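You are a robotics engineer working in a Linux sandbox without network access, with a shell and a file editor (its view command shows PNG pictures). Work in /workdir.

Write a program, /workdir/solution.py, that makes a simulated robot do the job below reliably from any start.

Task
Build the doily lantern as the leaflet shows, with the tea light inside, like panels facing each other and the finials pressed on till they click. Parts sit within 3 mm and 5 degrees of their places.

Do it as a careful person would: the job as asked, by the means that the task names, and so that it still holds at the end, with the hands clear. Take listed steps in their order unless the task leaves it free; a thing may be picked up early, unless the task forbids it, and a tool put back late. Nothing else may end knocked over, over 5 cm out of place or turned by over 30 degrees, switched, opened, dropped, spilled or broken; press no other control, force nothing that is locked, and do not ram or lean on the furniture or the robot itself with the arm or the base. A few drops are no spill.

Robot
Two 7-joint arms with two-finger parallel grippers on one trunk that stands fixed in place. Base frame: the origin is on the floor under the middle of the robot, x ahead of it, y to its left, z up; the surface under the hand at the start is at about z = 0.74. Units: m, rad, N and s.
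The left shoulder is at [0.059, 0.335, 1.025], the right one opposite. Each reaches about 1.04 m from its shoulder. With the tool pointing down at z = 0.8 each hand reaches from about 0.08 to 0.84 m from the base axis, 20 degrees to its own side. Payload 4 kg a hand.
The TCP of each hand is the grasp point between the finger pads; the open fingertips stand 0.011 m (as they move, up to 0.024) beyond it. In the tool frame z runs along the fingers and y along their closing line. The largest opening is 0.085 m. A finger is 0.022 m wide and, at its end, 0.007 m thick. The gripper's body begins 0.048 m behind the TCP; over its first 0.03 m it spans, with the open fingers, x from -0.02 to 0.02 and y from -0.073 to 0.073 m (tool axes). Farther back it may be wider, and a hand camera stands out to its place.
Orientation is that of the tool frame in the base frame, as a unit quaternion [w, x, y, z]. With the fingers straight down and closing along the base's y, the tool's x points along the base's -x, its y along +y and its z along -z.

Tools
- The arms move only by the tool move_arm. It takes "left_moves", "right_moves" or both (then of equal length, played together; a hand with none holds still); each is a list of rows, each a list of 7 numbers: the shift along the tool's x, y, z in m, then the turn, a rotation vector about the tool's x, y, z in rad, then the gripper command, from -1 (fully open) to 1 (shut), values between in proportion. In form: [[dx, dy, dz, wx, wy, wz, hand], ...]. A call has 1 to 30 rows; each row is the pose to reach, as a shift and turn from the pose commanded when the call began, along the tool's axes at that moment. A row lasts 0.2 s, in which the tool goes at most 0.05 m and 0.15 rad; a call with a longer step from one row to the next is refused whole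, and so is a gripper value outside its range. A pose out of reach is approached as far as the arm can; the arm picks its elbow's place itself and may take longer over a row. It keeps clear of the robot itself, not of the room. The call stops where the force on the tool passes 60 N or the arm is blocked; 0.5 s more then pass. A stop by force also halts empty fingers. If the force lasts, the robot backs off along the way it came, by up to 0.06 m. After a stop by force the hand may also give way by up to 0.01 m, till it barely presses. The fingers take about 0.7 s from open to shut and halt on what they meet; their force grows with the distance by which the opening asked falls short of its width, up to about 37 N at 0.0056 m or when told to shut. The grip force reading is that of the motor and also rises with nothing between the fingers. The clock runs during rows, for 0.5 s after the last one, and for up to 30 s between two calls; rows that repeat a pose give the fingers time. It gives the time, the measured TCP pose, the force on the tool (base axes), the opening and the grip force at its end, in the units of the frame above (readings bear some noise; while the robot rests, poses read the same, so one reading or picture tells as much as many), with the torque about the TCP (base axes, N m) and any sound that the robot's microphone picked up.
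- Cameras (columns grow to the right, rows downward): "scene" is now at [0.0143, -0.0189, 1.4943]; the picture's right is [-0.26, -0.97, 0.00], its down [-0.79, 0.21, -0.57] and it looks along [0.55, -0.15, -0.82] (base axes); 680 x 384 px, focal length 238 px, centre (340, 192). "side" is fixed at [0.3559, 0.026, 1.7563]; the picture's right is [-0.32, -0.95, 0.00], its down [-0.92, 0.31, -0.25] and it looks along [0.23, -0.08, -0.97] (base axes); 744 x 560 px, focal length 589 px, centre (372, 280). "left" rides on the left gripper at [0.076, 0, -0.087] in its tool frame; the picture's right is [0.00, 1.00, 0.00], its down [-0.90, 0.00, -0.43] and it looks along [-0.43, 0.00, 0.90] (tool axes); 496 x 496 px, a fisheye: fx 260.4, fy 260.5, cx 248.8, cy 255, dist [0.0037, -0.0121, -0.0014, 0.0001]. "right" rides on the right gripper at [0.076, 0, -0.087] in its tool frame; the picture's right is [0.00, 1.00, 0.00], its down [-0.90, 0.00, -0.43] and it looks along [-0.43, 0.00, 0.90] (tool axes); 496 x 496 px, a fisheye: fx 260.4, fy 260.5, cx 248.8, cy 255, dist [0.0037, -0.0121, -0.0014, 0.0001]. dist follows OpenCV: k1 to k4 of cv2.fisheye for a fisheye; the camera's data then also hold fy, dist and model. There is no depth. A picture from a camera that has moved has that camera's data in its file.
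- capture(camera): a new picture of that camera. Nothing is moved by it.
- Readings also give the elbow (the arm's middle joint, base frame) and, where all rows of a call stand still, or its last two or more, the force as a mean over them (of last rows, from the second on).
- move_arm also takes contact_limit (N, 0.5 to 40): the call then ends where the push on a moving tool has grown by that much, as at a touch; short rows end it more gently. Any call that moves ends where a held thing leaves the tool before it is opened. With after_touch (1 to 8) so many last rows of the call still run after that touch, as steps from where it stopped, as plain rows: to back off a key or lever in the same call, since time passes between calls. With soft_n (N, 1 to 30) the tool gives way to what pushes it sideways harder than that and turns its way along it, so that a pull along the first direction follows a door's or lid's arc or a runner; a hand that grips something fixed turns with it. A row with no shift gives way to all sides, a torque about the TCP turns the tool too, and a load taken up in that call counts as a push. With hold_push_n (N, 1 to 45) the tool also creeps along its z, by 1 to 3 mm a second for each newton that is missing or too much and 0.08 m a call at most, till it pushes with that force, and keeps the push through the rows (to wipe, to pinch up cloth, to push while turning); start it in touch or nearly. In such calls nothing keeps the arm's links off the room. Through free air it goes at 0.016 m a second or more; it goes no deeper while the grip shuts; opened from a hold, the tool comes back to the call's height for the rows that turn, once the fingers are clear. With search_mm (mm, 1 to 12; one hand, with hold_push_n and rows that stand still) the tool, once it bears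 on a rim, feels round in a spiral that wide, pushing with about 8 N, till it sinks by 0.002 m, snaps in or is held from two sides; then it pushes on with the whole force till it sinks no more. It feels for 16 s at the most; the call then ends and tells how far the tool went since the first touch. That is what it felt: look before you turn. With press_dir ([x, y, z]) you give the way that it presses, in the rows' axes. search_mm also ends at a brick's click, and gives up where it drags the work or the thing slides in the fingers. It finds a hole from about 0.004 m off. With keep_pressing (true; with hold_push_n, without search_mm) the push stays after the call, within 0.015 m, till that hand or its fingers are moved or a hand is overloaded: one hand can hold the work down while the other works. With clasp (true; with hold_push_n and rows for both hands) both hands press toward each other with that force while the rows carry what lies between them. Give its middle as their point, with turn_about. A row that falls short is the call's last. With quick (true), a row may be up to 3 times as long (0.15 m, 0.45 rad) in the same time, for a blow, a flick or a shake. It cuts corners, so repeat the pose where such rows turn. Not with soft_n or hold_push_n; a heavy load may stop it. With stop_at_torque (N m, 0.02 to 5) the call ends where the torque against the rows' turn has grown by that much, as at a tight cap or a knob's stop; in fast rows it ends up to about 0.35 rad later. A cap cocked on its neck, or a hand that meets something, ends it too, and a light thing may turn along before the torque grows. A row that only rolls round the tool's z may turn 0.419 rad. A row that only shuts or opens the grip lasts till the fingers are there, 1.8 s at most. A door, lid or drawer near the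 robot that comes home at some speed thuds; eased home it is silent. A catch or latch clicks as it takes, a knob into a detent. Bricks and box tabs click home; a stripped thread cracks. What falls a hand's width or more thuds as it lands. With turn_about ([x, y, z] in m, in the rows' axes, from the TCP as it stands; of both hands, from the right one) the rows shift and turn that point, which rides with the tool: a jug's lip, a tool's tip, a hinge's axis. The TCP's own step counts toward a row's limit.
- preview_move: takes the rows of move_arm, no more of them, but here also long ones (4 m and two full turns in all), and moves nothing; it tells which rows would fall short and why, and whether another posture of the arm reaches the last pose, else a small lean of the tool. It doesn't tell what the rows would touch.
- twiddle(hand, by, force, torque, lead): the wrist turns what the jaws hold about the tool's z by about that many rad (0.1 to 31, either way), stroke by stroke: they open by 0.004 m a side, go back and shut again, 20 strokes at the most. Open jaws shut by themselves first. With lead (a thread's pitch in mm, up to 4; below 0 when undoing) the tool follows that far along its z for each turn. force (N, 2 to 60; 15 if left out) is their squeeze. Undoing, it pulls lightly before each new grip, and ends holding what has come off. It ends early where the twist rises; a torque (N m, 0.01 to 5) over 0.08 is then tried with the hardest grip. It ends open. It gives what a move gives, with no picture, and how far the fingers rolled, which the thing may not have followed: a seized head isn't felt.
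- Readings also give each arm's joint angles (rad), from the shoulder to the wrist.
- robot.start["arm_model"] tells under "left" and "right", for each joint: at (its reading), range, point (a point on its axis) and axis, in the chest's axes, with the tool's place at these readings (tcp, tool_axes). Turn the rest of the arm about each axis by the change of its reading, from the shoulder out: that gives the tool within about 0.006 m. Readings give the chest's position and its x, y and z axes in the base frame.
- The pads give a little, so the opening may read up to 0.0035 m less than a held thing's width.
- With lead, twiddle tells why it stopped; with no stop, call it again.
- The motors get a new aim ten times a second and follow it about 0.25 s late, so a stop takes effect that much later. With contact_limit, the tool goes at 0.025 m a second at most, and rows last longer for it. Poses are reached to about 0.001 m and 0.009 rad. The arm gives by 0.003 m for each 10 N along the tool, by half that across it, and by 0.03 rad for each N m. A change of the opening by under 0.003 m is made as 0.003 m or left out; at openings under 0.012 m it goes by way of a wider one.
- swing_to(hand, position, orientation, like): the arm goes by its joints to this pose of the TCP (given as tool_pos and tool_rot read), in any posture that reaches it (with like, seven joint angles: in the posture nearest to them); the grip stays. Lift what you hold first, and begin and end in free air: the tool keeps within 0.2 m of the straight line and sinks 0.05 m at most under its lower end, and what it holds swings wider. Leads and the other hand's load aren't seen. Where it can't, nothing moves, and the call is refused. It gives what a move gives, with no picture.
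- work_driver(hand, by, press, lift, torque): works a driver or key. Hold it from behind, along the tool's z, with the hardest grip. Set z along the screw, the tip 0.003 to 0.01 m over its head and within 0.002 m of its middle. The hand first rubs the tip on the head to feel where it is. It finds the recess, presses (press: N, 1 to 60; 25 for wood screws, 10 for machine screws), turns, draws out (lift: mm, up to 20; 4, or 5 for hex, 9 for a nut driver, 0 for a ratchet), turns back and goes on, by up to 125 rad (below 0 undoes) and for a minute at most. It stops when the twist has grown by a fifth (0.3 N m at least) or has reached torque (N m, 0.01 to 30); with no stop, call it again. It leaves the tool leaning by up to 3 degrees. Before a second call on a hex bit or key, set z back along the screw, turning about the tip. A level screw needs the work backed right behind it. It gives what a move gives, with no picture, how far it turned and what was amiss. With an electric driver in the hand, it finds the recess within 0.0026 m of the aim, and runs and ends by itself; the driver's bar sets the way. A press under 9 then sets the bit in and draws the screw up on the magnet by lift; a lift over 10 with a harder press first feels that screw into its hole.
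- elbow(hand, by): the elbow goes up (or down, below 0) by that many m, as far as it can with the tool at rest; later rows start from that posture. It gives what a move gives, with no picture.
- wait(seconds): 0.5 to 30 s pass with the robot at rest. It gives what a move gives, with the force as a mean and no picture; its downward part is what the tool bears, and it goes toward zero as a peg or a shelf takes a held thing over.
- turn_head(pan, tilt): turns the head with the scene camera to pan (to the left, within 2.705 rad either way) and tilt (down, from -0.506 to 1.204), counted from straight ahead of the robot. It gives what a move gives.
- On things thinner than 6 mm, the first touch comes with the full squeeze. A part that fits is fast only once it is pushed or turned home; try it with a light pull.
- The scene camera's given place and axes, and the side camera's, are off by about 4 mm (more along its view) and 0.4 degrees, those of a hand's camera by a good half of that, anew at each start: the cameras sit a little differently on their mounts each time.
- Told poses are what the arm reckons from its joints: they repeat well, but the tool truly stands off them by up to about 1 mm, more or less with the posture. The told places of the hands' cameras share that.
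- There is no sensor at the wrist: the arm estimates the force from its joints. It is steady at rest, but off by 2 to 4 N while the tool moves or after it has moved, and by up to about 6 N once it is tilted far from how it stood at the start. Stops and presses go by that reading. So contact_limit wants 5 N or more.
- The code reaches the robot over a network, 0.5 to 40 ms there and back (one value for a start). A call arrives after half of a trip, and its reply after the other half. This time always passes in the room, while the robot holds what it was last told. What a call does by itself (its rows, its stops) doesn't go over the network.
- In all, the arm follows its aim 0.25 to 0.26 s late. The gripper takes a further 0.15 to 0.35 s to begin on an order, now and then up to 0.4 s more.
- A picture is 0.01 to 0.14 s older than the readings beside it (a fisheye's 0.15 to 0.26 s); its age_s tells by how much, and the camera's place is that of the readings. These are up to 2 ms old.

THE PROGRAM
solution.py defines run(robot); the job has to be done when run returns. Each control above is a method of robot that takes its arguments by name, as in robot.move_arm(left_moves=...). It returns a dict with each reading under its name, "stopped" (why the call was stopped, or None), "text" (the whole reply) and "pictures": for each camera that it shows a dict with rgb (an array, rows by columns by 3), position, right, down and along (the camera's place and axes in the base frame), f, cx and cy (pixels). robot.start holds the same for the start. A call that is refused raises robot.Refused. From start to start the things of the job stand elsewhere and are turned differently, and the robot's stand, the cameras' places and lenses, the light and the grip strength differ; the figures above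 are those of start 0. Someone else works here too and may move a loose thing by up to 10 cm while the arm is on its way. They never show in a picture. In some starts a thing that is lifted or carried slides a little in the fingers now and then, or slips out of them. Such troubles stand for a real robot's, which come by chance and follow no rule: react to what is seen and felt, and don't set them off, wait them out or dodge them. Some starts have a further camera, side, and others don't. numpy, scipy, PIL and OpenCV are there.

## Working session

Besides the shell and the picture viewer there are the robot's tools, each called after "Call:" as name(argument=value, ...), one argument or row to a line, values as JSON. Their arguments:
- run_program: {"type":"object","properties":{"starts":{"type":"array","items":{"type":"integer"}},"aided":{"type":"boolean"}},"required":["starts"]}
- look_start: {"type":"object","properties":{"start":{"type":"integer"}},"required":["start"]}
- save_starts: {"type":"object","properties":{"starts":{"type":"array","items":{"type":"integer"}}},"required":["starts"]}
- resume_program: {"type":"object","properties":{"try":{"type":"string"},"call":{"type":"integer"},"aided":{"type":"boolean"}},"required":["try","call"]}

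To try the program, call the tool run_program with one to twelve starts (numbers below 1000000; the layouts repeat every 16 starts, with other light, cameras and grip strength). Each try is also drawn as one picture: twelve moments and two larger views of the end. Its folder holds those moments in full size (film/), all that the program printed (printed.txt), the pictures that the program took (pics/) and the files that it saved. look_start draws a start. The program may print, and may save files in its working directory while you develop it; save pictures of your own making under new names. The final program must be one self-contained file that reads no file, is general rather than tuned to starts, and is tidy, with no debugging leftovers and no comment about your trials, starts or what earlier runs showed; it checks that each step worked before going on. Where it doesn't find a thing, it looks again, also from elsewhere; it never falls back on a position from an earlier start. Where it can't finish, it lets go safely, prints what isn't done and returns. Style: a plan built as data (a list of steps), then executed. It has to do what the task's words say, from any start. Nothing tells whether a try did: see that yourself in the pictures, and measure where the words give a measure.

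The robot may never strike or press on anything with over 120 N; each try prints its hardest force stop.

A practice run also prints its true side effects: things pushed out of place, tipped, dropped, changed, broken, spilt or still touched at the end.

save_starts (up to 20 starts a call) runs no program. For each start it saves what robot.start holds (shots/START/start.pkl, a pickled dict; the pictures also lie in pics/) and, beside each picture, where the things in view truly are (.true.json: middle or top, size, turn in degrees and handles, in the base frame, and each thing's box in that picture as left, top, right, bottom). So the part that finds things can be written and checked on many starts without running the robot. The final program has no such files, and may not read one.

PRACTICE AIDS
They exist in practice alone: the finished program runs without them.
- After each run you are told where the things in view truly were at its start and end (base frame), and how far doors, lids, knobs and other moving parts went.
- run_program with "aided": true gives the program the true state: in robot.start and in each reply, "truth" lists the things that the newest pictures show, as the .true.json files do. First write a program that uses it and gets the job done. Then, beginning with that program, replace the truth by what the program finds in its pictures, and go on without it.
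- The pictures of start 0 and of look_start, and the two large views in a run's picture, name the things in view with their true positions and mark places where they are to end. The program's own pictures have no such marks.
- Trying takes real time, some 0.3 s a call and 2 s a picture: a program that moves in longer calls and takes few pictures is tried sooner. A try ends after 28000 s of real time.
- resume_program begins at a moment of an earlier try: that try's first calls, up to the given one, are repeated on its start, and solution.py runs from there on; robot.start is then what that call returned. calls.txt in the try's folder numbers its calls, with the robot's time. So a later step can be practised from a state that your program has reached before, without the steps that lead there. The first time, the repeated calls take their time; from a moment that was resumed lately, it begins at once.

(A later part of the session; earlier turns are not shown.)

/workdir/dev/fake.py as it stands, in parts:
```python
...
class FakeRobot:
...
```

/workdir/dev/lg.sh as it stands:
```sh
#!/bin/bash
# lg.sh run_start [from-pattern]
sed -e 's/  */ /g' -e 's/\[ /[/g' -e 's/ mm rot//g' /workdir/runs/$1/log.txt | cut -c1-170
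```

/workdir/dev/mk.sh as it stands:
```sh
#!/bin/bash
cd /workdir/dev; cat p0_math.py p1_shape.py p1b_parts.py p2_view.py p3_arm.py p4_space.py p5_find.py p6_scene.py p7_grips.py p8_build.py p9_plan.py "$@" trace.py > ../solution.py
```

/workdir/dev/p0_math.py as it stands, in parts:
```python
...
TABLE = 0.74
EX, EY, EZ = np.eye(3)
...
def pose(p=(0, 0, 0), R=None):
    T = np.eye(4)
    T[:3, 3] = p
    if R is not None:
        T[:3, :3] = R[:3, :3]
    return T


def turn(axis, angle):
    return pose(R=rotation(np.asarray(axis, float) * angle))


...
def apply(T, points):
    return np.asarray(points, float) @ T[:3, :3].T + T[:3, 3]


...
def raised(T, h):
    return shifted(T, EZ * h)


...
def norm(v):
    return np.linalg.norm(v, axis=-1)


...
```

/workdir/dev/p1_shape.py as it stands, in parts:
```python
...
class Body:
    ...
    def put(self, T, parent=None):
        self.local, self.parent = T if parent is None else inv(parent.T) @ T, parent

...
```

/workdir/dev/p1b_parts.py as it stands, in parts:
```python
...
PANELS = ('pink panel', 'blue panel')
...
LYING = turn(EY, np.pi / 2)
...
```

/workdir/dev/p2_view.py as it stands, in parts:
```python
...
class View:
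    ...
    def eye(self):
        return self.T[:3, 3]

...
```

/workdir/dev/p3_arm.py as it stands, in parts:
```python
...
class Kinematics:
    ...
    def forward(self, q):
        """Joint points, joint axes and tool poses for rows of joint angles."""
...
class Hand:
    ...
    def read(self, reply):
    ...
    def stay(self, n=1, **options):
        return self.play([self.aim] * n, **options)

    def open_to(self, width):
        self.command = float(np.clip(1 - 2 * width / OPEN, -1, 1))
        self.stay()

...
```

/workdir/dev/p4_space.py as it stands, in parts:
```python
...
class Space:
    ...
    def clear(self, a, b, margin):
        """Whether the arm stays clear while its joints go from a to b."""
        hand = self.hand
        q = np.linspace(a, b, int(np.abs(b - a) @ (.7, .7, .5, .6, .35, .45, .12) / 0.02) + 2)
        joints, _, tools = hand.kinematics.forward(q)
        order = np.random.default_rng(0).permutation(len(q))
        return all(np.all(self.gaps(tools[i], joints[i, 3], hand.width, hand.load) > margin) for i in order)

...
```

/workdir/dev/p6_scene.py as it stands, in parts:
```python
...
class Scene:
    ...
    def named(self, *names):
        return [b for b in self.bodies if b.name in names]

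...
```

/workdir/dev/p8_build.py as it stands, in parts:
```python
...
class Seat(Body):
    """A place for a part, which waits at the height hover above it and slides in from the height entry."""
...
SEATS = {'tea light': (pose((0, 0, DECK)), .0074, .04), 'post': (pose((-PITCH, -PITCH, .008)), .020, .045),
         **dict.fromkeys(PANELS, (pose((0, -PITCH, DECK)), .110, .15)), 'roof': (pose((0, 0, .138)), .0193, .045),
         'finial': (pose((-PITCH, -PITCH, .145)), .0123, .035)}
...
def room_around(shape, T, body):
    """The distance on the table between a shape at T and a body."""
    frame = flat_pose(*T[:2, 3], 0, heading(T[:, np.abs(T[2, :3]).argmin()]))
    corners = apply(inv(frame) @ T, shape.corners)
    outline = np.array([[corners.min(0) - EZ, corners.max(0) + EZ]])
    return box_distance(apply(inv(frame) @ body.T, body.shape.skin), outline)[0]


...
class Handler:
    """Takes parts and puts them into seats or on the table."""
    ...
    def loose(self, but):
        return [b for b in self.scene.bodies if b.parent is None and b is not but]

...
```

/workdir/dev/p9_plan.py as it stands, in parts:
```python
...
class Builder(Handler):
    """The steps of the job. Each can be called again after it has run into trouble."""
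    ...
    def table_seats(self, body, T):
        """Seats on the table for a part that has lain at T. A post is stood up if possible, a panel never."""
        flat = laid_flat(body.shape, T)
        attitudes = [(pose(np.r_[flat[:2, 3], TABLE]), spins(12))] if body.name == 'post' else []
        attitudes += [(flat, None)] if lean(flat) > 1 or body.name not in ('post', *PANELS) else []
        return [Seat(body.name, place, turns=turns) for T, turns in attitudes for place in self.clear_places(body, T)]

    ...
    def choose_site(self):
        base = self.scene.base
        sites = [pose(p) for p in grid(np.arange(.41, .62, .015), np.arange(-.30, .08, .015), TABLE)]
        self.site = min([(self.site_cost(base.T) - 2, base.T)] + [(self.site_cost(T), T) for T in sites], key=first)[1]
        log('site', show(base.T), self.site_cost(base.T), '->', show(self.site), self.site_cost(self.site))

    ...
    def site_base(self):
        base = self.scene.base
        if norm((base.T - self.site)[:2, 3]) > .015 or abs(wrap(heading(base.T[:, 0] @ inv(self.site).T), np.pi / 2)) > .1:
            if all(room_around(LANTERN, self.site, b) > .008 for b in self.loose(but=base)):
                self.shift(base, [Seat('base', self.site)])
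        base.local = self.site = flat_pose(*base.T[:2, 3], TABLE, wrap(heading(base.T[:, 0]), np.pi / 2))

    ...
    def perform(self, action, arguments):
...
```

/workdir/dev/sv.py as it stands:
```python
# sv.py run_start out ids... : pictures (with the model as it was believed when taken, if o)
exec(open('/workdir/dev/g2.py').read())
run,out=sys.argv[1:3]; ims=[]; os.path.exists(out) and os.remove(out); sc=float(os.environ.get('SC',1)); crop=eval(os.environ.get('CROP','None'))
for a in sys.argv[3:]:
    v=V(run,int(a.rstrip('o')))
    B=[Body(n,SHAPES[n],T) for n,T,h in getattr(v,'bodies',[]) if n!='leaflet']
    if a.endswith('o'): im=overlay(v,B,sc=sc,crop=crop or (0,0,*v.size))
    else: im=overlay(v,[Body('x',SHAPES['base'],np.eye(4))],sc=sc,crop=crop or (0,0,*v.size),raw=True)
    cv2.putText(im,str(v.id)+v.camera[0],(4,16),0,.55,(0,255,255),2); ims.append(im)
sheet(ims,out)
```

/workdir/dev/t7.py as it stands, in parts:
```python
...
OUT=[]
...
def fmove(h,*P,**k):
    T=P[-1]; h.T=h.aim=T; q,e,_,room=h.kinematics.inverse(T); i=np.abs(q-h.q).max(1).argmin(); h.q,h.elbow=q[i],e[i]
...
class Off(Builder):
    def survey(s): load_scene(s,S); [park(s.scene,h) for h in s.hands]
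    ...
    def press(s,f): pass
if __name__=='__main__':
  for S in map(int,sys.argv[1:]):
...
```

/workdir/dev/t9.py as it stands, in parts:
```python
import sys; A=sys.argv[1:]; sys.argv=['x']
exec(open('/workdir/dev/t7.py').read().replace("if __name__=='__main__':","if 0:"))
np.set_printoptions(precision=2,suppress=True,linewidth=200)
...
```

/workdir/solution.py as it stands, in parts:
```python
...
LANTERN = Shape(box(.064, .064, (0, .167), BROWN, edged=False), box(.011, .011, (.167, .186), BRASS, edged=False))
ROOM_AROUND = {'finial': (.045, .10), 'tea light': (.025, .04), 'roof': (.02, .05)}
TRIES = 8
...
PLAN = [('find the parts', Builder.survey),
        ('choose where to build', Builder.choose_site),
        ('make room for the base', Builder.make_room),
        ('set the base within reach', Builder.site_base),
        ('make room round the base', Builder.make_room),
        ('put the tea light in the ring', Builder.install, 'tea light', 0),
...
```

```bash
cd /workdir/dev; ls /tmp/*.pkl; cat /tmp/x.py | head -40; cat > t10.py <<'E'
# offline recovery planning: python t10.py seeds...  (random lying part, at a random stage)
exec(open('/workdir/dev/t7.py').read().split("if __name__")[0])
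_l=log
def log(*a):
    if a[0] in('meeting','drag'): OUT.append('{%s %s %s}'%(a[0],a[1],a[2] if a[0]=='drag' else (a[2],a[3])))
    else: _l(*a)
class Off2(Off):
    def hand_over(self,giver,seat):
        self.rig.look=lambda *c:[None,None]; self.scene.best_fit=lambda *a,**k:1; self.shut=lambda h,g:(setattr(h,'grip',g),setattr(h,'width',g.width),True)[2]
        Handler.hand_over(self,giver,seat)
    def drag(self,body):
        self.scene.refind=lambda b:None; Handler.drag(self,body)
def fit(v,free,*a,**k): return {b:(100,100) for b in free}
def groove_turn(*a): return 0
def show(T): return ''
def fmove2(h,*P,**k): fmove(h,*P,**k)
def random_rest(B,body,r):
    sc=B.scene; base=sc.base
    for _ in range(1000):
        a=body.T[:3,3]; s=r.uniform(0,1); p=a+(base.T[:3,3]-a)*s+r.normal(size=3)*.07
        if body.name=='post': R=LYING@turn(EZ,r.integers(4)*np.pi/2)
        elif body.name=='finial': R=[LYING,LYING,np.eye(4)][r.integers(3)]
        elif body.name in PANELS: R=turn(EX,np.pi/2)
        else: R=np.eye(4)
        T=pose((p[0],p[1],.8))@turn(EZ,r.uniform(0,7))@R@pose(-body.shape.middle)
        T=raised(T,TABLE-apply(T,body.shape.corners)[:,2].min())
        if p[0]>.3 and all(room_around(body.shape,T,o)>.001 for o in sc.bodies if o is not body): return T
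if __name__=='__main__':
  kind=sys.argv[1]
  for seed in map(int,sys.argv[2:]):
    r=np.random.default_rng(seed); S=seed%16
    B=Off2(FakeRobot(S)); TRIES=1
    steps=[k for k,s in enumerate(PLAN) if kind in s[0]]; K=r.choice(steps); K=int(K)
    B.survey(); B.choose_site(); sc=B.scene; sc.base.put(B.site); B.site_base()
    for b in B.loose(but=sc.base):
        if b.name in ROOM_AROUND and room_around(LANTERN,B.site,b)<.03: b.put(B.table_seats(b,b.T)[0].T)
    def nameof(a): return a[0] if len(a)==2 else 'finial'
    for title,action,*a in PLAN[5:K]:
        n=nameof(a); b=[b for b in sc.named(n) if b.parent is not sc.base][0]; b.local,b.parent=turn(EZ,a[-1]*np.pi/2)@SEATS[n][0],sc.base
    title,action,*a=PLAN[K]; n=nameof(a); b=[b for b in sc.named(n) if b.parent is not sc.base][0]
    b.origin=Seat(n,b.T); b.put(random_rest(B,b,r)); OUT.clear(); t=time.time()
    room=min(room_around(b.shape,b.T,o) for o in sc.bodies if o is not b); m=b.middle
    try: B.perform(getattr(Off2,action.__name__),a)
    except Trouble as e: OUT.append('FAIL')
    print(seed,n,a[-1],m.round(2)[:2],'room %.0f'%(room*1000),'%.0fs'%(time.time()-t),*OUT,flush=True)
E
export OMP_NUM_THREADS=1; (timeout 500 python t10.py post $(seq 0 15) > /tmp/a.txt 2>&1 &) ; timeout 500 python t10.py panel $(seq 0 15) > /tmp/b.txt 2>&1; sleep 5; cut -c1-260 /tmp/a.txt /tmp/b.txt
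```

```text
/tmp/013_start6_938.pkl
/tmp/013_start7_300.pkl
/tmp/019_start20_82.pkl
/tmp/019_start21_275.pkl
/tmp/019_start22_522.pkl
/tmp/019_start22_589.pkl
/tmp/019_start22_609.pkl
/tmp/019_start23_222.pkl
/tmp/mount0.pkl
/tmp/mount1.pkl
/tmp/mount10.pkl
/tmp/mount11.pkl
/tmp/mount12.pkl
/tmp/mount13.pkl
/tmp/mount14.pkl
/tmp/mount15.pkl
/tmp/mount2.pkl
/tmp/mount3.pkl
/tmp/mount4.pkl
/tmp/mount5.pkl
/tmp/mount6.pkl
/tmp/mount7.pkl
/tmp/mount8.pkl
/tmp/mount9.pkl
exec(open('/workdir/dev/b1.py').read())
CASES=[('019_start20',82,91,'post'),('019_start21',275,288,'blue panel'),('019_start23',222,233,'pink panel'),('013_start7',300,312,'blue panel'),('013_start6',938,968,'post'),('019_start22',522,528,'finial'),('019_start22',589,598,'finial'),('019_start22',609,618,'finial')]
for run,lo,hi,n in CASES:
    sc,vs=bench(run,lo,hi); b=min(sc.named(n),key=lambda b:b.T[0,3]*0-(.7<b.T[2,3]<.88 or b.T[2,3]>.89)) if n=='finial' else lost(sc,n); vs=vs[:4]; print(run,len(vs),b.middle); t=time.time()
    sc.locate(vs,b,np.clip(b.middle[:2]+np.array([[-.25],[.25]]),*DROP_AREA)); print('%.1fs'%(time.time()-t))
    pickle.dump(b.T,open('/tmp/%s_%d.pkl'%(run,lo),'wb'))
0 post 3 [ 0.75 -0.  ] room 9 8s po:-=3 po:-=3 po:-=4 po:-=4 {drag right [-0.0354 -0.0354  0.    ]} po:-=inf po:r71=0.6 {meeting left (10, np.float64(0.24))}
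1 post 2 [0.71 0.31] room 27 4s po:-=3 po:l3=0.34 {meeting right (28, np.float64(0.1))}
2 post 3 [ 0.62 -0.08] room 20 2s po:-=3 po:r3=0.25 {meeting left (46, np.float64(0.35))}
3 post 3 [0.72 0.02] room 39 2s po:-=3 po:r37=0.6 {meeting left (44, np.float64(0.36))}
4 post 0 [0.7  0.04] room 3 3s po:-=3 po:l42=0.94 {meeting right (64, np.float64(0.3))}
5 post 0 [0.68 0.13] room 2 2s po:-=3 po:l28=0.58 {meeting right (47, np.float64(0.81))}
6 post 2 [0.39 0.17] room 54 2s po:-=3 po:l7=0.49 {meeting right (64, np.float64(0.19))}
7 post 3 [0.54 0.06] room 38 2s po:-=3 po:r3=0.24 {meeting left (10, np.float64(0.5))}
8 post 0 [0.84 0.25] room 27 3s po:-=3 po:-=3 po:-=4 po:-=4 {drag left [-0.0191  0.0462  0.    ]} po:-=inf po:l69=0.69 {meeting right (64, np.float64(0.19))}
9 post 2 [0.93 0.23] room 90 1s po:-=3 po:-=3 po:-=4 po:-=4 <TROUBLE the post cannot be reached> FAIL
10 post 3 [0.48 0.02] room 4 11s po:-=3 po:-=3 po:-=4 po:-=4 {drag right [-0.0344  0.0831  0.    ]} po:-=inf po:r59=1.06 {meeting left (31, np.float64(1.02))}
0 blue panel 2 [0.39 0.03] room 33 2s bl:-=3 bl:r23=0.92 {meeting left (3, np.float64(0.19))}
1 pink panel 3 [0.41 0.22] room 21 2s pi:-=3 pi:l22=1.05 {meeting right (3, np.float64(0.31))}
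2 blue panel 2 [ 0.58 -0.02] room 3 2s bl:-=3 bl:l36=1.57 {meeting right (2, np.float64(0.22))}
3 blue panel 2 [0.4  0.01] room 8 1s bl:-=3 bl:r22=0.93 {meeting left (2, np.float64(0.44))}
4 blue panel 0 [0.59 0.21] room 2 1s bl:-=3 bl:l22=0.89 {meeting right (2, np.float64(0.3))}
5 blue panel 0 [0.39 0.09] room 16 2s bl:-=3 bl:r22=0.96 {meeting left (2, np.float64(0.47))}
6 pink panel 3 [0.49 0.15] room 3 1s pi:-=3 pi:l22=0.98 {meeting right (2, np.float64(0.28))}
7 blue panel 2 [ 0.45 -0.39] room 24 5s bl:-=3 bl:-=3 bl:-=4 bl:-=4 {drag right [ 0.0191 -0.0462  0.    ]} bl:-=inf bl:r22=1.04 {meeting left (4, np.float64(1.36))}
8 blue panel 0 [0.46 0.04] room 14 2s bl:-=3 bl:r36=1.14 {meeting left (4, np.float64(0.76))}
9 pink panel 3 [0.44 0.04] room 34 2s pi:-=3 pi:r22=0.91 {meeting left (3, np.float64(0.74))}
10 blue panel 2 [0.42 0.06] room 14 6s bl:-=3 bl:-=3 bl:-=4 bl:-=4 {drag right [-0.0636  0.0636  0.    ]} bl:-=inf bl:r23=1.03 {meeting left (3, np.float64(0.24))}
11 pink panel 1 [0.58 0.02] room 8 2s pi:-=3 pi:r36=1.32 {meeting left (2, np.float64(0.41))}
12 blue panel 0 [0.61 0.04] room 2 1s bl:-=3 bl:l22=0.97 {meeting right (3, np.float64(0.26))}
13 blue panel 2 [0.35 0.18] room 36 1s bl:-=3 bl:r23=1.16 {meeting left (2, np.float64(0.22))}
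14 pink panel 1 [0.56 0.25] room 44 1s pi:-=3 pi:l22=0.91 {meeting right (3, np.float64(0.26))}
15 blue panel 2 [0.64 0.16] room 17 1s bl:-=3 bl:l23=0.91 {meeting right (2, np.float64(0.47))}
```

```bash
cd /workdir/dev; cat > drop.py <<'E'

# ---- dev harness: opens the fingers on the way, to practise recovery
DROPS = dict(globals().get('DROPS', {}))
_rng = []
_follow, _put = follow, Handler.put
_armed = [None]
def _put2(self, hand, seat):
    if not _rng: _rng.append(np.random.default_rng(int(abs(self.rig.robot.start['pictures']['scene']['position'][0]) * 1e6) + globals().get('SALT', 0)))
    n = hand.load.name
    want = DROPS.get(n, 0)
    _armed[0] = None
    if want > 0 and _rng[0].uniform() < min(want, 1) * globals().get('ODDS', 1):
        DROPS[n] = want - 1
        _armed[0] = (hand, hand.T[:3, 3].copy(), _rng[0].uniform(.1, .95) * norm(hand.load.middle - seat.middle))
    try: return _put(self, hand, seat)
    finally: _armed[0] = None
def _follow2(hand, a, b, T, splits=5):
    if _armed[0] and _armed[0][0] is hand and hand.load:
        _, p0, d = _armed[0]
        Q = np.linspace(a, b, 21); P = hand.kinematics.forward(Q)[2]
        far = np.nonzero(norm((P[:, :3, 3] - p0)[:, :2]) > d)[0]
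        if len(far):
            _armed[0] = None; k = max(far[0], 1)
            _follow(hand, a, Q[k], P[k], splits)
            log('INJECT drop', hand.load.name, hand.load.middle)
            c = hand.command; hand.open_to(hand.grip.opening); hand.stay(3); hand.command = c; hand.stay(3)
            log('INJECT did not fall')
            return _follow(hand, Q[k], b, T, splits)
    return _follow(hand, a, b, T, splits)
follow, Handler.put = _follow2, _put2
E
cat > e9.py <<'E'

DROPS = {'post': 1, 'blue panel': 2}
PLAN = PLAN[:5] + [('stand a post in its socket', Builder.install, 'post', k) for k in (1, 0)] + [('slide in a blue panel', Builder.install, 'blue panel', 0), PLAN[-1]]
E
./mk.sh e9.py drop.py; python -c "
import pickle; s=pickle.load(open('/workdir/shots/0/start.pkl','rb')); print(s['pictures'].keys(), s['pictures']['scene']['position'])"; cd /workdir; python -c "import solution" ; cd dev; timeout 60 python -X faulthandler -c "
import faulthandler,sys; faulthandler.dump_traceback_later(40)
sys.argv=['t10.py','post','11']; exec(open('t10.py').read())" 2>&1 | tail -15
```

```text
dict_keys(['scene', 'right', 'left', 'side']) [ 0.0143 -0.0189  1.4943]
11 post 1 [0.48 0.05] room 26 7s po:-=3 po:-=3 po:-=4 po:-=4 {drag right [-0.05  0.    0.  ]} po:-=inf po:r85=1.01 {meeting left (46, np.float64(0.23))}
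```

Call:
run_program(
  starts=[0,3,4,8,11,14],
)

```text
start 0: the program ran to its end; ended at 652 s after 317 calls; force stops 0; side effects: none; picture: runs/020_start0/film.png
truly, at the start (base frame, m): lantern base middle [0.626, -0.103, 0.757], turned 41.0 degrees; lantern post middle [0.692, 0.212, 0.819], turned 79.0 degrees; lantern post middle [0.682, 0.165, 0.819], turned 79.0 degrees; lantern post middle [0.673, 0.117, 0.819], turned -11.0 degrees; lantern post middle [0.663, 0.07, 0.819], turned -101.0 degrees; tea light middle [0.368, -0.041, 0.758], turned 164.0 degrees; doily panel middle [0.564, 0.157, 0.799], turned -7.0 degrees; doily panel middle [0.555, 0.082, 0.799], turned -7.0 degrees; doily panel middle [0.56, 0.119, 0.799], turned -7.0 degrees; doily panel middle [0.55, 0.044, 0.799], turned -7.0 degrees; lantern roof middle [0.591, -0.419, 0.764], turned -133.0 degrees; brass finial middle [0.64, -0.275, 0.748], turned -36.0 degrees; brass finial middle [0.48, -0.257, 0.748], turned 160.0 degrees; brass finial middle [0.472, -0.056, 0.748], turned -75.0 degrees; brass finial middle [0.724, -0.247, 0.748], turned 25.0 degrees; panel rack middle [0.558, 0.103, 0.749], turned -97.0 degrees
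truly, at the end (base frame, m): lantern base middle [0.499, -0.12, 0.757], turned 0.0 degrees; lantern post middle [0.692, 0.212, 0.819], turned 79.0 degrees; lantern post middle [0.682, 0.165, 0.819], turned 79.0 degrees; lantern post middle [0.454, -0.166, 0.822], turned 0.0 degrees; lantern post middle [0.546, -0.165, 0.822], turned 90.0 degrees; tea light middle [0.365, -0.036, 0.758], turned 158.0 degrees; doily panel middle [0.566, 0.161, 0.799], turned -7.0 degrees; doily panel middle [0.555, 0.08, 0.799], turned -7.0 degrees; doily panel middle [0.56, 0.118, 0.799], turned -7.0 degrees; doily panel middle [0.5, -0.165, 0.822], turned -180.0 degrees; lantern roof middle [0.591, -0.419, 0.764], turned -133.0 degrees; brass finial middle [0.64, -0.275, 0.748], turned -36.0 degrees; brass finial middle [0.381, -0.339, 0.748], turned 69.0 degrees; brass finial middle [0.458, -0.36, 0.748], turned -164.0 degrees; brass finial middle [0.724, -0.247, 0.748], turned 25.0 degrees; letter l block middle [0.51, 0.355, 0.756], turned -97.0 degrees

start 3: the program ran to its end; ended at 625 s after 312 calls; force stops 0; side effects: none; picture: runs/020_start3/film.png
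truly, at the start (base frame, m): lantern base middle [0.655, -0.078, 0.757], turned -4.0 degrees; lantern post middle [0.687, 0.245, 0.819], turned 124.0 degrees; lantern post middle [0.713, 0.205, 0.819], turned 124.0 degrees; lantern post middle [0.74, 0.165, 0.819], turned 34.0 degrees; lantern post middle [0.767, 0.126, 0.819], turned -56.0 degrees; tea light middle [0.77, -0.401, 0.758], turned 168.0 degrees; doily panel middle [0.519, 0.201, 0.799], turned -13.0 degrees; doily panel middle [0.503, 0.127, 0.799], turned -13.0 degrees; doily panel middle [0.511, 0.164, 0.799], turned -13.0 degrees; doily panel middle [0.494, 0.09, 0.799], turned -13.0 degrees; lantern roof middle [0.74, -0.242, 0.764], turned 102.0 degrees; brass finial middle [0.553, 0.002, 0.748], turned 143.0 degrees; brass finial middle [0.561, -0.204, 0.748], turned 130.0 degrees; brass finial middle [0.771, -0.095, 0.748], turned 56.0 degrees; brass finial middle [0.474, 0.021, 0.748], turned 56.0 degrees; panel rack middle [0.507, 0.148, 0.749], turned -103.0 degrees
truly, at the end (base frame, m): lantern base middle [0.426, -0.165, 0.757], turned -90.0 degrees; lantern post middle [0.472, -0.212, 0.822], turned 90.0 degrees; lantern post middle [0.714, 0.205, 0.819], turned 124.0 degrees; lantern post middle [0.38, -0.211, 0.822], turned 0.0 degrees; lantern post middle [0.767, 0.126, 0.819], turned -56.0 degrees; tea light middle [0.77, -0.401, 0.758], turned 168.0 degrees; doily panel middle [0.519, 0.201, 0.799], turned -13.0 degrees; doily panel middle [0.502, 0.127, 0.799], turned -13.0 degrees; doily panel middle [0.511, 0.164, 0.799], turned -13.0 degrees; doily panel middle [0.426, -0.211, 0.822], turned 0.0 degrees; lantern roof middle [0.74, -0.242, 0.764], turned 102.0 degrees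; brass finial middle [0.553, 0.002, 0.748], turned 143.0 degrees; brass finial middle [0.502, -0.399, 0.748], turned 40.0 degrees; brass finial middle [0.771, -0.095, 0.748], turned 56.0 degrees; brass finial middle [0.599, 0.062, 0.748], turned 143.0 degrees; letter l block middle [0.56, 0.355, 0.756], turned -97.0 degrees

start 4: the program ran to its end; ended at 228 s after 79 calls; force stops 0; side effects: none; picture: runs/020_start4/film.png
truly, at the start (base frame, m): lantern base middle [0.61, -0.069, 0.757], turned 58.0 degrees; lantern post middle [0.695, 0.273, 0.819], turned 94.0 degrees; lantern post middle [0.698, 0.225, 0.819], turned 94.0 degrees; lantern post middle [0.701, 0.177, 0.819], turned 4.0 degrees; lantern post middle [0.704, 0.129, 0.819], turned -86.0 degrees; tea light middle [0.367, 0.037, 0.758], turned -81.0 degrees; doily panel middle [0.481, 0.237, 0.799], turned 7.0 degrees; doily panel middle [0.49, 0.161, 0.799], turned 7.0 degrees; doily panel middle [0.485, 0.199, 0.799], turned 7.0 degrees; doily panel middle [0.495, 0.124, 0.799], turned 7.0 degrees; lantern roof middle [0.498, -0.325, 0.764], turned -5.0 degrees; brass finial middle [0.656, -0.201, 0.748], turned -171.0 degrees; brass finial middle [0.59, -0.202, 0.748], turned -83.0 degrees; brass finial middle [0.7, -0.232, 0.748], turned 141.0 degrees; brass finial middle [0.398, -0.074, 0.748], turned 127.0 degrees; panel rack middle [0.487, 0.183, 0.749], turned -83.0 degrees
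truly, at the end (base frame, m): lantern base middle [0.576, -0.03, 0.757], turned 0.0 degrees; lantern post middle [0.815, 0.114, 0.749], turned 79.0 degrees; lantern post middle [0.698, 0.224, 0.819], turned 93.0 degrees; lantern post middle [0.701, 0.176, 0.819], turned 3.0 degrees; lantern post middle [0.704, 0.128, 0.819], turned -87.0 degrees; tea light middle [0.367, 0.037, 0.758], turned -81.0 degrees; doily panel middle [0.481, 0.237, 0.799], turned 7.0 degrees; doily panel middle [0.49, 0.161, 0.799], turned 7.0 degrees; doily panel middle [0.485, 0.199, 0.799], turned 7.0 degrees; doily panel middle [0.495, 0.124, 0.799], turned 7.0 degrees; lantern roof middle [0.498, -0.325, 0.764], turned -5.0 degrees; brass finial middle [0.656, -0.201, 0.748], turned -171.0 degrees; brass finial middle [0.59, -0.202, 0.748], turned -83.0 degrees; brass finial middle [0.7, -0.232, 0.748], turned 141.0 degrees; brass finial middle [0.398, -0.074, 0.748], turned 127.0 degrees; letter l block middle [0.51, 0.405, 0.756], turned -97.0 degrees
Stopped, because the post cannot be reached. Not done: stand a post in its socket; stand a post in its socket; slide in a blue panel; take the hands away

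start 8: the program ran to its end; ended at 757 s after 341 calls; force stops 0; side effects: none; picture: runs/020_start8/film.png
truly, at the start (base frame, m): lantern base middle [0.591, -0.032, 0.757], turned -87.0 degrees; lantern post middle [0.736, 0.203, 0.819], turned 106.0 degrees; lantern post middle [0.75, 0.157, 0.819], turned 106.0 degrees; lantern post middle [0.763, 0.111, 0.819], turned 16.0 degrees; lantern post middle [0.776, 0.065, 0.819], turned -74.0 degrees; tea light middle [0.735, -0.034, 0.758], turned 8.0 degrees; doily panel middle [0.569, 0.248, 0.799], turned 11.0 degrees; doily panel middle [0.584, 0.173, 0.799], turned 11.0 degrees; doily panel middle [0.577, 0.21, 0.799], turned 11.0 degrees; doily panel middle [0.592, 0.136, 0.799], turned 11.0 degrees; lantern roof middle [0.648, -0.334, 0.764], turned -2.0 degrees; brass finial middle [0.412, -0.037, 0.748], turned 86.0 degrees; brass finial middle [0.479, -0.203, 0.748], turned -65.0 degrees; brass finial middle [0.467, -0.06, 0.748], turned 134.0 degrees; brass finial middle [0.686, -0.113, 0.748], turned -111.0 degrees; panel rack middle [0.58, 0.195, 0.749], turned -79.0 degrees
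truly, at the end (base frame, m): lantern base middle [0.591, -0.032, 0.757], turned -87.0 degrees; lantern post middle [0.639, -0.075, 0.822], turned 92.0 degrees; lantern post middle [0.749, 0.158, 0.819], turned 106.0 degrees; lantern post middle [0.547, -0.08, 0.822], turned 3.0 degrees; lantern post middle [0.776, 0.066, 0.819], turned -74.0 degrees; tea light middle [0.736, -0.025, 0.758], turned 5.0 degrees; doily panel middle [0.568, 0.249, 0.799], turned 12.0 degrees; doily panel middle [0.584, 0.174, 0.799], turned 12.0 degrees; doily panel middle [0.576, 0.211, 0.799], turned 12.0 degrees; doily panel middle [0.594, -0.077, 0.822], turned 2.0 degrees; lantern roof middle [0.648, -0.334, 0.764], turned -2.0 degrees; brass finial middle [0.412, -0.037, 0.748], turned 86.0 degrees; brass finial middle [0.479, -0.203, 0.748], turned -65.0 degrees; brass finial middle [0.467, -0.06, 0.748], turned 134.0 degrees; brass finial middle [0.522, -0.279, 0.748], turned -22.0 degrees; letter l block middle [0.51, 0.405, 0.756], turned -97.0 degrees

start 11: the program ran to its end; ended at 454 s after 224 calls; force stops 0; side effects: none; picture: runs/020_start11/film.png
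truly, at the start (base frame, m): lantern base middle [0.411, -0.054, 0.757], turned 45.0 degrees; lantern post middle [0.728, 0.231, 0.819], turned 70.0 degrees; lantern post middle [0.711, 0.186, 0.819], turned 70.0 degrees; lantern post middle [0.695, 0.141, 0.819], turned -20.0 degrees; lantern post middle [0.678, 0.096, 0.819], turned -110.0 degrees; tea light middle [0.518, -0.328, 0.758], turned 153.0 degrees; doily panel middle [0.574, 0.222, 0.799], turned -15.0 degrees; doily panel middle [0.555, 0.148, 0.799], turned -15.0 degrees; doily panel middle [0.565, 0.185, 0.799], turned -15.0 degrees; doily panel middle [0.545, 0.111, 0.799], turned -15.0 degrees; lantern roof middle [0.729, -0.264, 0.764], turned 63.0 degrees; brass finial middle [0.62, -0.054, 0.748], turned 98.0 degrees; brass finial middle [0.382, -0.258, 0.748], turned 108.0 degrees; brass finial middle [0.633, -0.129, 0.748], turned 104.0 degrees; brass finial middle [0.598, -0.173, 0.748], turned 46.0 degrees; panel rack middle [0.561, 0.169, 0.749], turned -105.0 degrees
truly, at the end (base frame, m): lantern base middle [0.44, -0.046, 0.757], turned 0.0 degrees; lantern post middle [0.728, 0.231, 0.819], turned 70.0 degrees; lantern post middle [0.395, -0.092, 0.822], turned 0.0 degrees; lantern post middle [0.695, 0.141, 0.819], turned -20.0 degrees; lantern post middle [0.487, -0.091, 0.822], turned 90.0 degrees; tea light middle [0.518, -0.328, 0.758], turned 153.0 degrees; doily panel middle [0.575, 0.222, 0.799], turned -15.0 degrees; doily panel middle [0.555, 0.155, 0.799], turned -15.0 degrees; doily panel middle [0.565, 0.186, 0.799], turned -15.0 degrees; doily panel middle [0.441, -0.092, 0.822], turned -180.0 degrees; lantern roof middle [0.729, -0.264, 0.764], turned 63.0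 degrees; brass finial middle [0.62, -0.054, 0.748], turned 98.0 degrees; brass finial middle [0.382, -0.258, 0.748], turned 108.0 degrees; brass finial middle [0.633, -0.129, 0.748], turned 104.0 degrees; brass finial middle [0.598, -0.173, 0.748], turned 46.0 degrees; letter l block middle [0.56, 0.355, 0.756], turned -97.0 degrees

start 14: the program ran to its end; ended at 595 s after 289 calls; force stops 0; side effects: none; picture: runs/020_start14/film.png
truly, at the start (base frame, m): lantern base middle [0.516, -0.161, 0.757], turned -31.0 degrees; lantern post middle [0.685, 0.155, 0.819], turned 110.0 degrees; lantern post middle [0.702, 0.11, 0.819], turned 110.0 degrees; lantern post middle [0.718, 0.065, 0.819], turned 20.0 degrees; lantern post middle [0.734, 0.02, 0.819], turned -70.0 degrees; tea light middle [0.694, -0.064, 0.758], turned -171.0 degrees; doily panel middle [0.528, 0.112, 0.799], turned 17.0 degrees; doily panel middle [0.55, 0.039, 0.799], turned 17.0 degrees; doily panel middle [0.539, 0.076, 0.799], turned 17.0 degrees; doily panel middle [0.561, 0.003, 0.799], turned 17.0 degrees; lantern roof middle [0.681, -0.396, 0.764], turned 178.0 degrees; brass finial middle [0.547, -0.518, 0.748], turned 78.0 degrees; brass finial middle [0.639, -0.153, 0.748], turned -63.0 degrees; brass finial middle [0.658, -0.22, 0.748], turned -18.0 degrees; brass finial middle [0.575, -0.389, 0.748], turned -128.0 degrees; panel rack middle [0.544, 0.06, 0.749], turned -73.0 degrees
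truly, at the end (base frame, m): lantern base middle [0.455, -0.165, 0.757], turned -90.0 degrees; lantern post middle [0.502, -0.211, 0.822], turned 90.0 degrees; lantern post middle [0.702, 0.11, 0.819], turned 110.0 degrees; lantern post middle [0.409, -0.211, 0.822], turned 0.0 degrees; lantern post middle [0.735, 0.02, 0.819], turned -70.0 degrees; tea light middle [0.694, -0.064, 0.758], turned -171.0 degrees; doily panel middle [0.529, 0.112, 0.799], turned 17.0 degrees; doily panel middle [0.55, 0.039, 0.799], turned 17.0 degrees; doily panel middle [0.539, 0.076, 0.799], turned 17.0 degrees; doily panel middle [0.456, -0.211, 0.822], turned 0.0 degrees; lantern roof middle [0.681, -0.396, 0.764], turned 178.0 degrees; brass finial middle [0.547, -0.518, 0.748], turned 78.0 degrees; brass finial middle [0.639, -0.153, 0.748], turned -63.0 degrees; brass finial middle [0.658, -0.22, 0.748], turned -18.0 degrees; brass finial middle [0.575, -0.389, 0.748], turned -128.0 degrees; letter a block middle [0.56, 0.365, 0.756], turned 2.0 degrees
```

```bash
cd /workdir; for s in 0 3 4 8 11 14; do echo "--- $s"; dev/lg.sh 020_start$s | grep -E 'INJECT|TROUBLE|refound|meeting|in hand|table|drag|groove|placed' | cut -c1-150 | awk '/INJECT/{f=1} f'; done
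```

```text
--- 0
[85 19s] INJECT drop post [0.601 -0.057 0.866]
[88 19s] TROUBLE the post slipped out of the fingers
[98 21s] refound post [0.604 -0.068 0.749] [639.31 -133.7 748.96] [-48.18 -80.34 -48.17] 0.81
[98 23s] refound post [0.604 -0.068 0.749] [639.26 -133.63 748.96] [-48.18 -80.34 -48.17] 0.81
[101 23s] groove 1 0.84
[110 24s] meeting left 46 0.36 [0.656 -0.125 0.9 ] 1
[116 25s] in hand 0.91 [-0.67 1.93 1.4 ] [0.06 -0.08 -0.01] (0, np.float64(0.8528028654224418))
[146 26s] placed post 0.89 [0.36 0.05 0.08] [0.1 -0.24 -0.24] (0, np.float64(1.0))
[180 29s] placed post 0.87 [-0.06 -0.05 -0.3 ] [-0.01 0.09 0.06] (0, np.float64(1.0))
[194 30s] INJECT drop blue panel [0.5 -0.147 0.996]
[197 30s] TROUBLE the blue panel slipped out of the fingers
[210 34s] refound blue panel [0.3 -0.079 0.742] [351.58 -97.39 741.66] [59.12 -83.15 -83.17] 0.92
[210 37s] refound blue panel [0.3 -0.079 0.742] [248.63 -61.58 741.66] [77.3 54.95 54.96] 0.96
[219 37s] table [0.32 -0.25 2.98] [0.09 -0.13 0.22] [-1.1 0.2 3.6]
[223 37s] meeting right 3 0.47 [0.497 0.168 0.905] 1
[230 38s] in hand 0.85 [0.1 0.58 -0.19] [0.13 0.02 0.02] 
[238 39s] INJECT drop blue panel [0.449 0.122 0.931]
[241 39s] TROUBLE the blue panel slipped out of the fingers
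[256 42s] refound blue panel [0.464 0.142 0.752] [413.45 161.52 743.65] [71.57 47.28 58.43] 0.90
[256 46s] refound blue panel [0.464 0.142 0.752] [413.44 161.5 743.67] [71.55 47.32 58.41] 0.90
[271 46s] table [1.13 -0.25 5.18] [-0.2 0.3 -0.12] [-1.2 -0.6 0.9]
[278 46s] meeting right 3 0.26 [0.653 -0.081 0.899] 1
[287 47s] in hand 0.70 [-0.51 -5.41 0.34] [-1.67 0.49 -1.67] 
[312 49s] placed blue panel 0.98 [0.02 0.04 -0.05] [-0.11 0.15 0.53] 
--- 3
[87 19s] INJECT drop post [0.504 -0.171 0.882]
[90 19s] TROUBLE the post slipped out of the fingers
[102 21s] refound post [0.505 -0.09 0.749] [511.87 -164.34 749.01] [-65.39 -71.69 -65.4 ] 0.84
[102 23s] refound post [0.505 -0.09 0.749] [511.87 -164.24 749.01] [-65.39 -71.69 -65.4 ] 0.83
[105 23s] groove 2 0.8
[115 24s] meeting left 51 1.52 [0.65 -0.116 0.919] 19
[123 25s] in hand 0.95 [9.76 -0.73 0.33] [-0.13 1.17 -0.64] (0, np.float64(0.0))
[146 26s] placed post 0.76 [-0.11 0.03 0.31] [-0.11 0.07 -0.21] (0, np.float64(1.0))
[180 30s] placed post 0.86 [-0.06 -0.05 0.07] [-0.04 -0.06 -0.06] (0, np.float64(1.0))
[193 31s] INJECT drop blue panel [0.481 0.01 0.868]
[196 31s] TROUBLE the blue panel slipped out of the fingers
[208 34s] refound blue panel [0.384 -0.075 0.76 ] [339.48 -104.64 770.55] [-99.58 36.34 -51.46] 0.91
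[208 37s] refound blue panel [0.384 -0.075 0.76 ] [339.53 -104.62 770.75] [-99.75 36.22 -51.54] 0.91
[216 38s] table [0.73 0.17 4.99] [0.23 0.14 0. ] [0.5 -0.1 1.7]
[220 38s] meeting left 3 0.95 [0.653 -0.119 0.899] 1
[226 39s] in hand 0.88 [-0.17 6.37 -0.6 ] [-0.6 0.13 1.28] 
[235 39s] INJECT drop blue panel [0.464 -0.204 0.992]
[238 39s] TROUBLE the blue panel slipped out of the fingers
[249 43s] refound blue panel [0.338 -0.381 0.742] [295.84 -346.33 741.68] [83.59 39.42 39.39] 0.88
[254 47s] refound blue panel [0.34 -0.381 0.743] [297.42 -346.23 742.42] [83.46 39.46 39.53] 0.87
[262 47s] table [0.21 -0.39 4.06] [-0. -0.11 0.23] [0.9 -0.9 3.3]
[266 48s] meeting left 3 1.12 [0.543 -0.04 0.895] 1
[274 49s] in hand 0.75 [0.16 -2.82 0.39] [-1.41 -0.11 -0.29] 
[305 51s] placed blue panel 0.95 [-0.15 0.54 0. ] [0.19 -0.01 -0.57] 
--- 4
[54 15s] INJECT drop post [0.708 0.149 1.04 ]
[57 15s] TROUBLE the post slipped out of the fingers
[66 17s] refound post [0.816 0.114 0.755] [741.82 115.88 761.03] [-117.29 29.25 -109.15] 0.70
[66 19s] refound post [0.814 0.115 0.755] [739.56 117.1 758.81] [-116.08 29.43 -110.94] 0.71
[70 19s] groove 0 0.04
[74 19s] groove 0 1.0
[74 21s] TROUBLE the post cannot be reached
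[75 23s] TROUBLE the post cannot be reached
[76 25s] TROUBLE the post cannot be reached
[76 28s] TROUBLE the post cannot be reached
[76 30s] TROUBLE the post cannot be reached
[76 32s] TROUBLE the post cannot be reached
[76 34s] TROUBLE the post cannot be reached
--- 8
[52 16s] INJECT drop post [0.723 0.073 1.047]
[55 16s] TROUBLE the post slipped out of the fingers
[67 18s] refound post [0.659 0.099 0.749] [733.09 91.3 749.09] [-4.86 -89.89 -4.86] 0.86
[67 21s] refound post [0.659 0.099 0.749] [733.06 91.32 749.09] [-4.85 -89.89 -4.85] 0.86
[70 21s] groove 1 1.0
[70 23s] drag left [-0.035 -0.035 0. ] [658.95 99.28 782.24] [166.3 -68.88 0. ] 0.41235454244576575
[75 23s] dragged [-0.05 50.08 0.24] [0.02 -0.26 0.03] [2.9 0.6 0.5]
[87 26s] refound post [0.636 0.078 0.751] [709.94 70.07 751.32] [-5.02 -90.41 -4.45] 0.78
[95 29s] refound post [0.636 0.078 0.751] [710.12 69.96 750.73] [-5.07 -89.99 -4.23] 0.82
[100 29s] groove 1 2.0
[110 30s] meeting right 10 0.08 [0.662 -0.062 0.886] 1
[117 31s] in hand 0.79 [-0.45 0.84 -0.82] [-0.05 -0.28 1.91] (0, np.float64(0.9534625892455924))
[141 32s] placed post 0.75 [-0.01 0.09 -0.13] [-0.02 0.06 -0.34] (0, np.float64(1.0))
[183 35s] placed post 0.92 [-0.09 -0.07 0.21] [-0.09 0.13 -0.59] (0, np.float64(1.0))
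[196 36s] INJECT drop blue panel [0.597 0.121 0.866]
[199 36s] TROUBLE the blue panel slipped out of the fingers
[210 40s] refound blue panel [0.61 0.065 0.762] [620.81 14.45 779.16] [10.36 -138.3 -99.37] 0.88
[210 43s] refound blue panel [0.61 0.065 0.762] [620.8 14.42 779.16] [10.36 -138.29 -99.39] 0.88
[218 43s] table [-1.46 -0.17 4.7 ] [0.05 -0.09 -0.24] [-0.1 -0.6 0.7]
[222 43s] TROUBLE the blue panel was missed by the grip
[234 47s] refound blue panel [0.609 0.066 0.762] [597.63 116.49 745.61] [72.23 10.41 7.71] 0.85
[240 52s] refound blue panel [0.609 0.065 0.761] [620.39 14.58 777.49] [11.81 -137.51 -100.19] 0.84
[249 53s] table [-1.96 -0.05 4.6 ] [-0.21 -0.02 0.06] [-0.3 0.3 0.2]
[253 53s] meeting right 3 0.45 [0.551 0.009 0.91 ] 1
[260 54s] in hand 0.71 [-0.08 3.57 1.83] [0.55 0.07 0.76] 
[268 54s] INJECT drop blue panel [0.586 -0.071 1.004]
[271 54s] TROUBLE the blue panel slipped out of the fingers
[283 58s] refound blue panel [0.722 -0.077 0.753] [668.2 -65.32 753.22] [-52.29 83.01 -67.83] 0.88
[283 60s] refound blue panel [0.722 -0.077 0.753] [668.24 -65.43 753.68] [-52.57 83.29 -67.61] 0.88
[294 61s] table [-1. -0.84 2.68] [-0.29 -0.02 -0.18] [-0.7 -0.3 4.7]
[298 61s] meeting left 4 0.85 [0.487 0.116 0.893] 1
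[306 63s] in hand 0.86 [0.18 -0.52 -0.27] [-0.12 0.06 -0.16] 
[335 64s] placed blue panel 0.95 [0.26 0.57 -0.21] [-0.02 -0.06 -0.17] 
--- 11
[52 15s] INJECT drop post [0.621 0.052 0.859]
[55 15s] TROUBLE the post slipped out of the fingers
[68 18s] refound post [0.633 0.094 0.749] [647.87 20.83 748.95] [-60.83 -74.3 -60.82] 0.84
[68 20s] refound post [0.633 0.094 0.749] [647.89 20.47 748.95] [-60.86 -74.28 -60.85] 0.84
[71 20s] groove 1 0.79
[81 21s] meeting right 46 0.26 [0.488 -0.112 0.886] 1
[89 22s] in hand 0.91 [-0.38 -0.06 -0.03] [-0.34 0.33 0.16] (0, np.float64(0.7977240352174655))
[119 25s] placed post 0.93 [0.3 0.17 0.34] [0.04 -0.11 -0.47] (0, np.float64(1.0000000000000002))
[155 27s] placed post 0.90 [-0.08 0.18 0.11] [0.03 0.2 0.08] (0, np.float64(1.0))
[169 28s] INJECT drop blue panel [0.446 -0.081 0.973]
[172 28s] TROUBLE the blue panel slipped out of the fingers
[184 31s] refound blue panel [0.444 -0.086 0.821] [444.69 -88.33 766.9 ] [0.71 -3.77 -161.51] 0.65
[191 36s] refound blue panel [0.444 -0.086 0.822] [444.84 -88.46 767.68] [-2.7 -0.46 18.36] 0.73
[219 37s] placed blue panel 0.98 [-0.15 -0.06 0.01] [-0.06 0.13 0.5 ] 
--- 14
[52 15s] INJECT drop post [0.517 -0.195 0.88 ]
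[55 15s] TROUBLE the post slipped out of the fingers
[66 17s] refound post [0.517 -0.197 0.843] [517.49 -197.37 768.23] [-0.05 -0.11 -0.61] 0.82
[72 20s] refound post [0.517 -0.197 0.843] [516.98 -197.17 767.92] [-0.06 0.08 88.77] 0.80
[75 20s] groove 0 2.96
[104 22s] placed post 0.89 [-0.07 0.03 0.31] [0.04 0. 0.04] (0, np.float64(1.0))
[146 25s] placed post 0.92 [-0.31 0.14 0.29] [-0.13 -0.04 -0.2 ] (0, np.float64(1.0))
[159 26s] INJECT drop blue panel [0.505 -0.116 0.94 ]
[162 26s] TROUBLE the blue panel slipped out of the fingers
[175 30s] refound blue panel [0.429 0.001 0.742] [415.07 53.54 742.02] [-15.36 119.4 -119.51] 0.94
[179 33s] refound blue panel [0.428 0.001 0.742] [414.59 53.44 741.65] [-15.34 119.46 -119.5 ] 0.92
[193 34s] table [0.38 -0.1 2.71] [-0.17 -0.02 -0.17] [-0.3 0.3 1.9]
[197 34s] meeting right 3 0.4 [0.507 0.186 0.881] 1
[205 35s] in hand 0.92 [-0.39 -0.36 -0.55] [-0.28 0.23 -0.6 ] 
[213 35s] INJECT drop blue panel [0.445 0.079 0.934]
[216 35s] TROUBLE the blue panel slipped out of the fingers
[230 40s] refound blue panel [0.364 -0.001 0.742] [355.65 -55.04 741.96] [-89.76 6.73 -6.73] 0.90
[230 42s] refound blue panel [0.364 -0.001 0.742] [355.65 -55.04 741.96] [-89.76 6.73 -6.73] 0.90
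[243 43s] table [0.25 -0.2 3.31] [-0.05 0.15 -0.24] [-1.1 -1.2 -0.1]
[247 43s] meeting left 4 1.25 [0.545 -0.017 0.905] 1
[254 44s] in hand 0.78 [-0.36 -0.37 0.41] [0.33 0.23 0.37] 
[280 46s] placed blue panel 0.95 [-0.09 0.43 -0.63] [0.03 -0. -0.53] 
```

```bash
cd /workdir/dev; ls ../runs/020_start4/v*; SC=0.8 python sv.py 020_start4 /tmp/o.png 60 63 66 70 74 2>&1 | tail -3; python - <<'E'
import pickle
for s in range(16):
    L,w=pickle.load(open(f'/workdir/shots/scene{s}.pkl','rb')); lf=[T for n,T,p in L if n=='leaflet'][0]; pr=[T for n,T,p in L if n=='post rack'][0]
    print(s,lf[:2,3].round(2),(-(w[0,3]+w[0,2]*.74)/w[0,0]).round(2),w[1,3].round(2),pr[:2,3].round(2))
E
```

```text
../runs/020_start4/v003_left.pkl
../runs/020_start4/v005_left.pkl
../runs/020_start4/v007_left.pkl
../runs/020_start4/v010_left.pkl
../runs/020_start4/v013_right.pkl
../runs/020_start4/v015_right.pkl
../runs/020_start4/v018_right.pkl
../runs/020_start4/v021_right.pkl
../runs/020_start4/v025_left.pkl
../runs/020_start4/v029_right.pkl
../runs/020_start4/v041_right.pkl
../runs/020_start4/v045_left.pkl
../runs/020_start4/v051_left.pkl
../runs/020_start4/v061_left.pkl
../runs/020_start4/v066_left.pkl
../runs/020_start4/v070_right.pkl
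../runs/020_start4/v074_left.pkl
0 [ 0.78 -0.23] 0.82 0.68 [0.68 0.14]
1 [ 0.81 -0.22] 0.85 0.68 [0.73 0.19]
2 [ 0.83 -0.18] 0.87 0.63 [0.75 0.2 ]
3 [ 0.83 -0.23] 0.87 0.68 [0.73 0.18]
4 [ 0.78 -0.18] 0.82 0.63 [0.7 0.2]
5 [ 0.76 -0.12] 0.81 0.58 [0.69 0.23]
6 [ 0.77 -0.28] 0.83 0.73 [0.73 0.1 ]
7 [ 0.76 -0.22] 0.8 0.58 [0.67 0.24]
8 [ 0.78 -0.18] 0.85 0.63 [0.76 0.13]
9 [ 0.83 -0.23] 0.87 0.68 [0.75 0.15]
10 [ 0.87 -0.2 ] 0.91 0.68 [0.74 0.19]
11 [ 0.83 -0.23] 0.87 0.68 [0.7  0.16]
12 [ 0.81 -0.17] 0.85 0.68 [0.71 0.16]
13 [ 0.8  -0.19] 0.87 0.63 [0.76 0.14]
14 [ 0.81 -0.29] 0.85 0.78 [0.71 0.09]
15 [ 0.81 -0.15] 0.89 0.58 [0.78 0.2 ]
```

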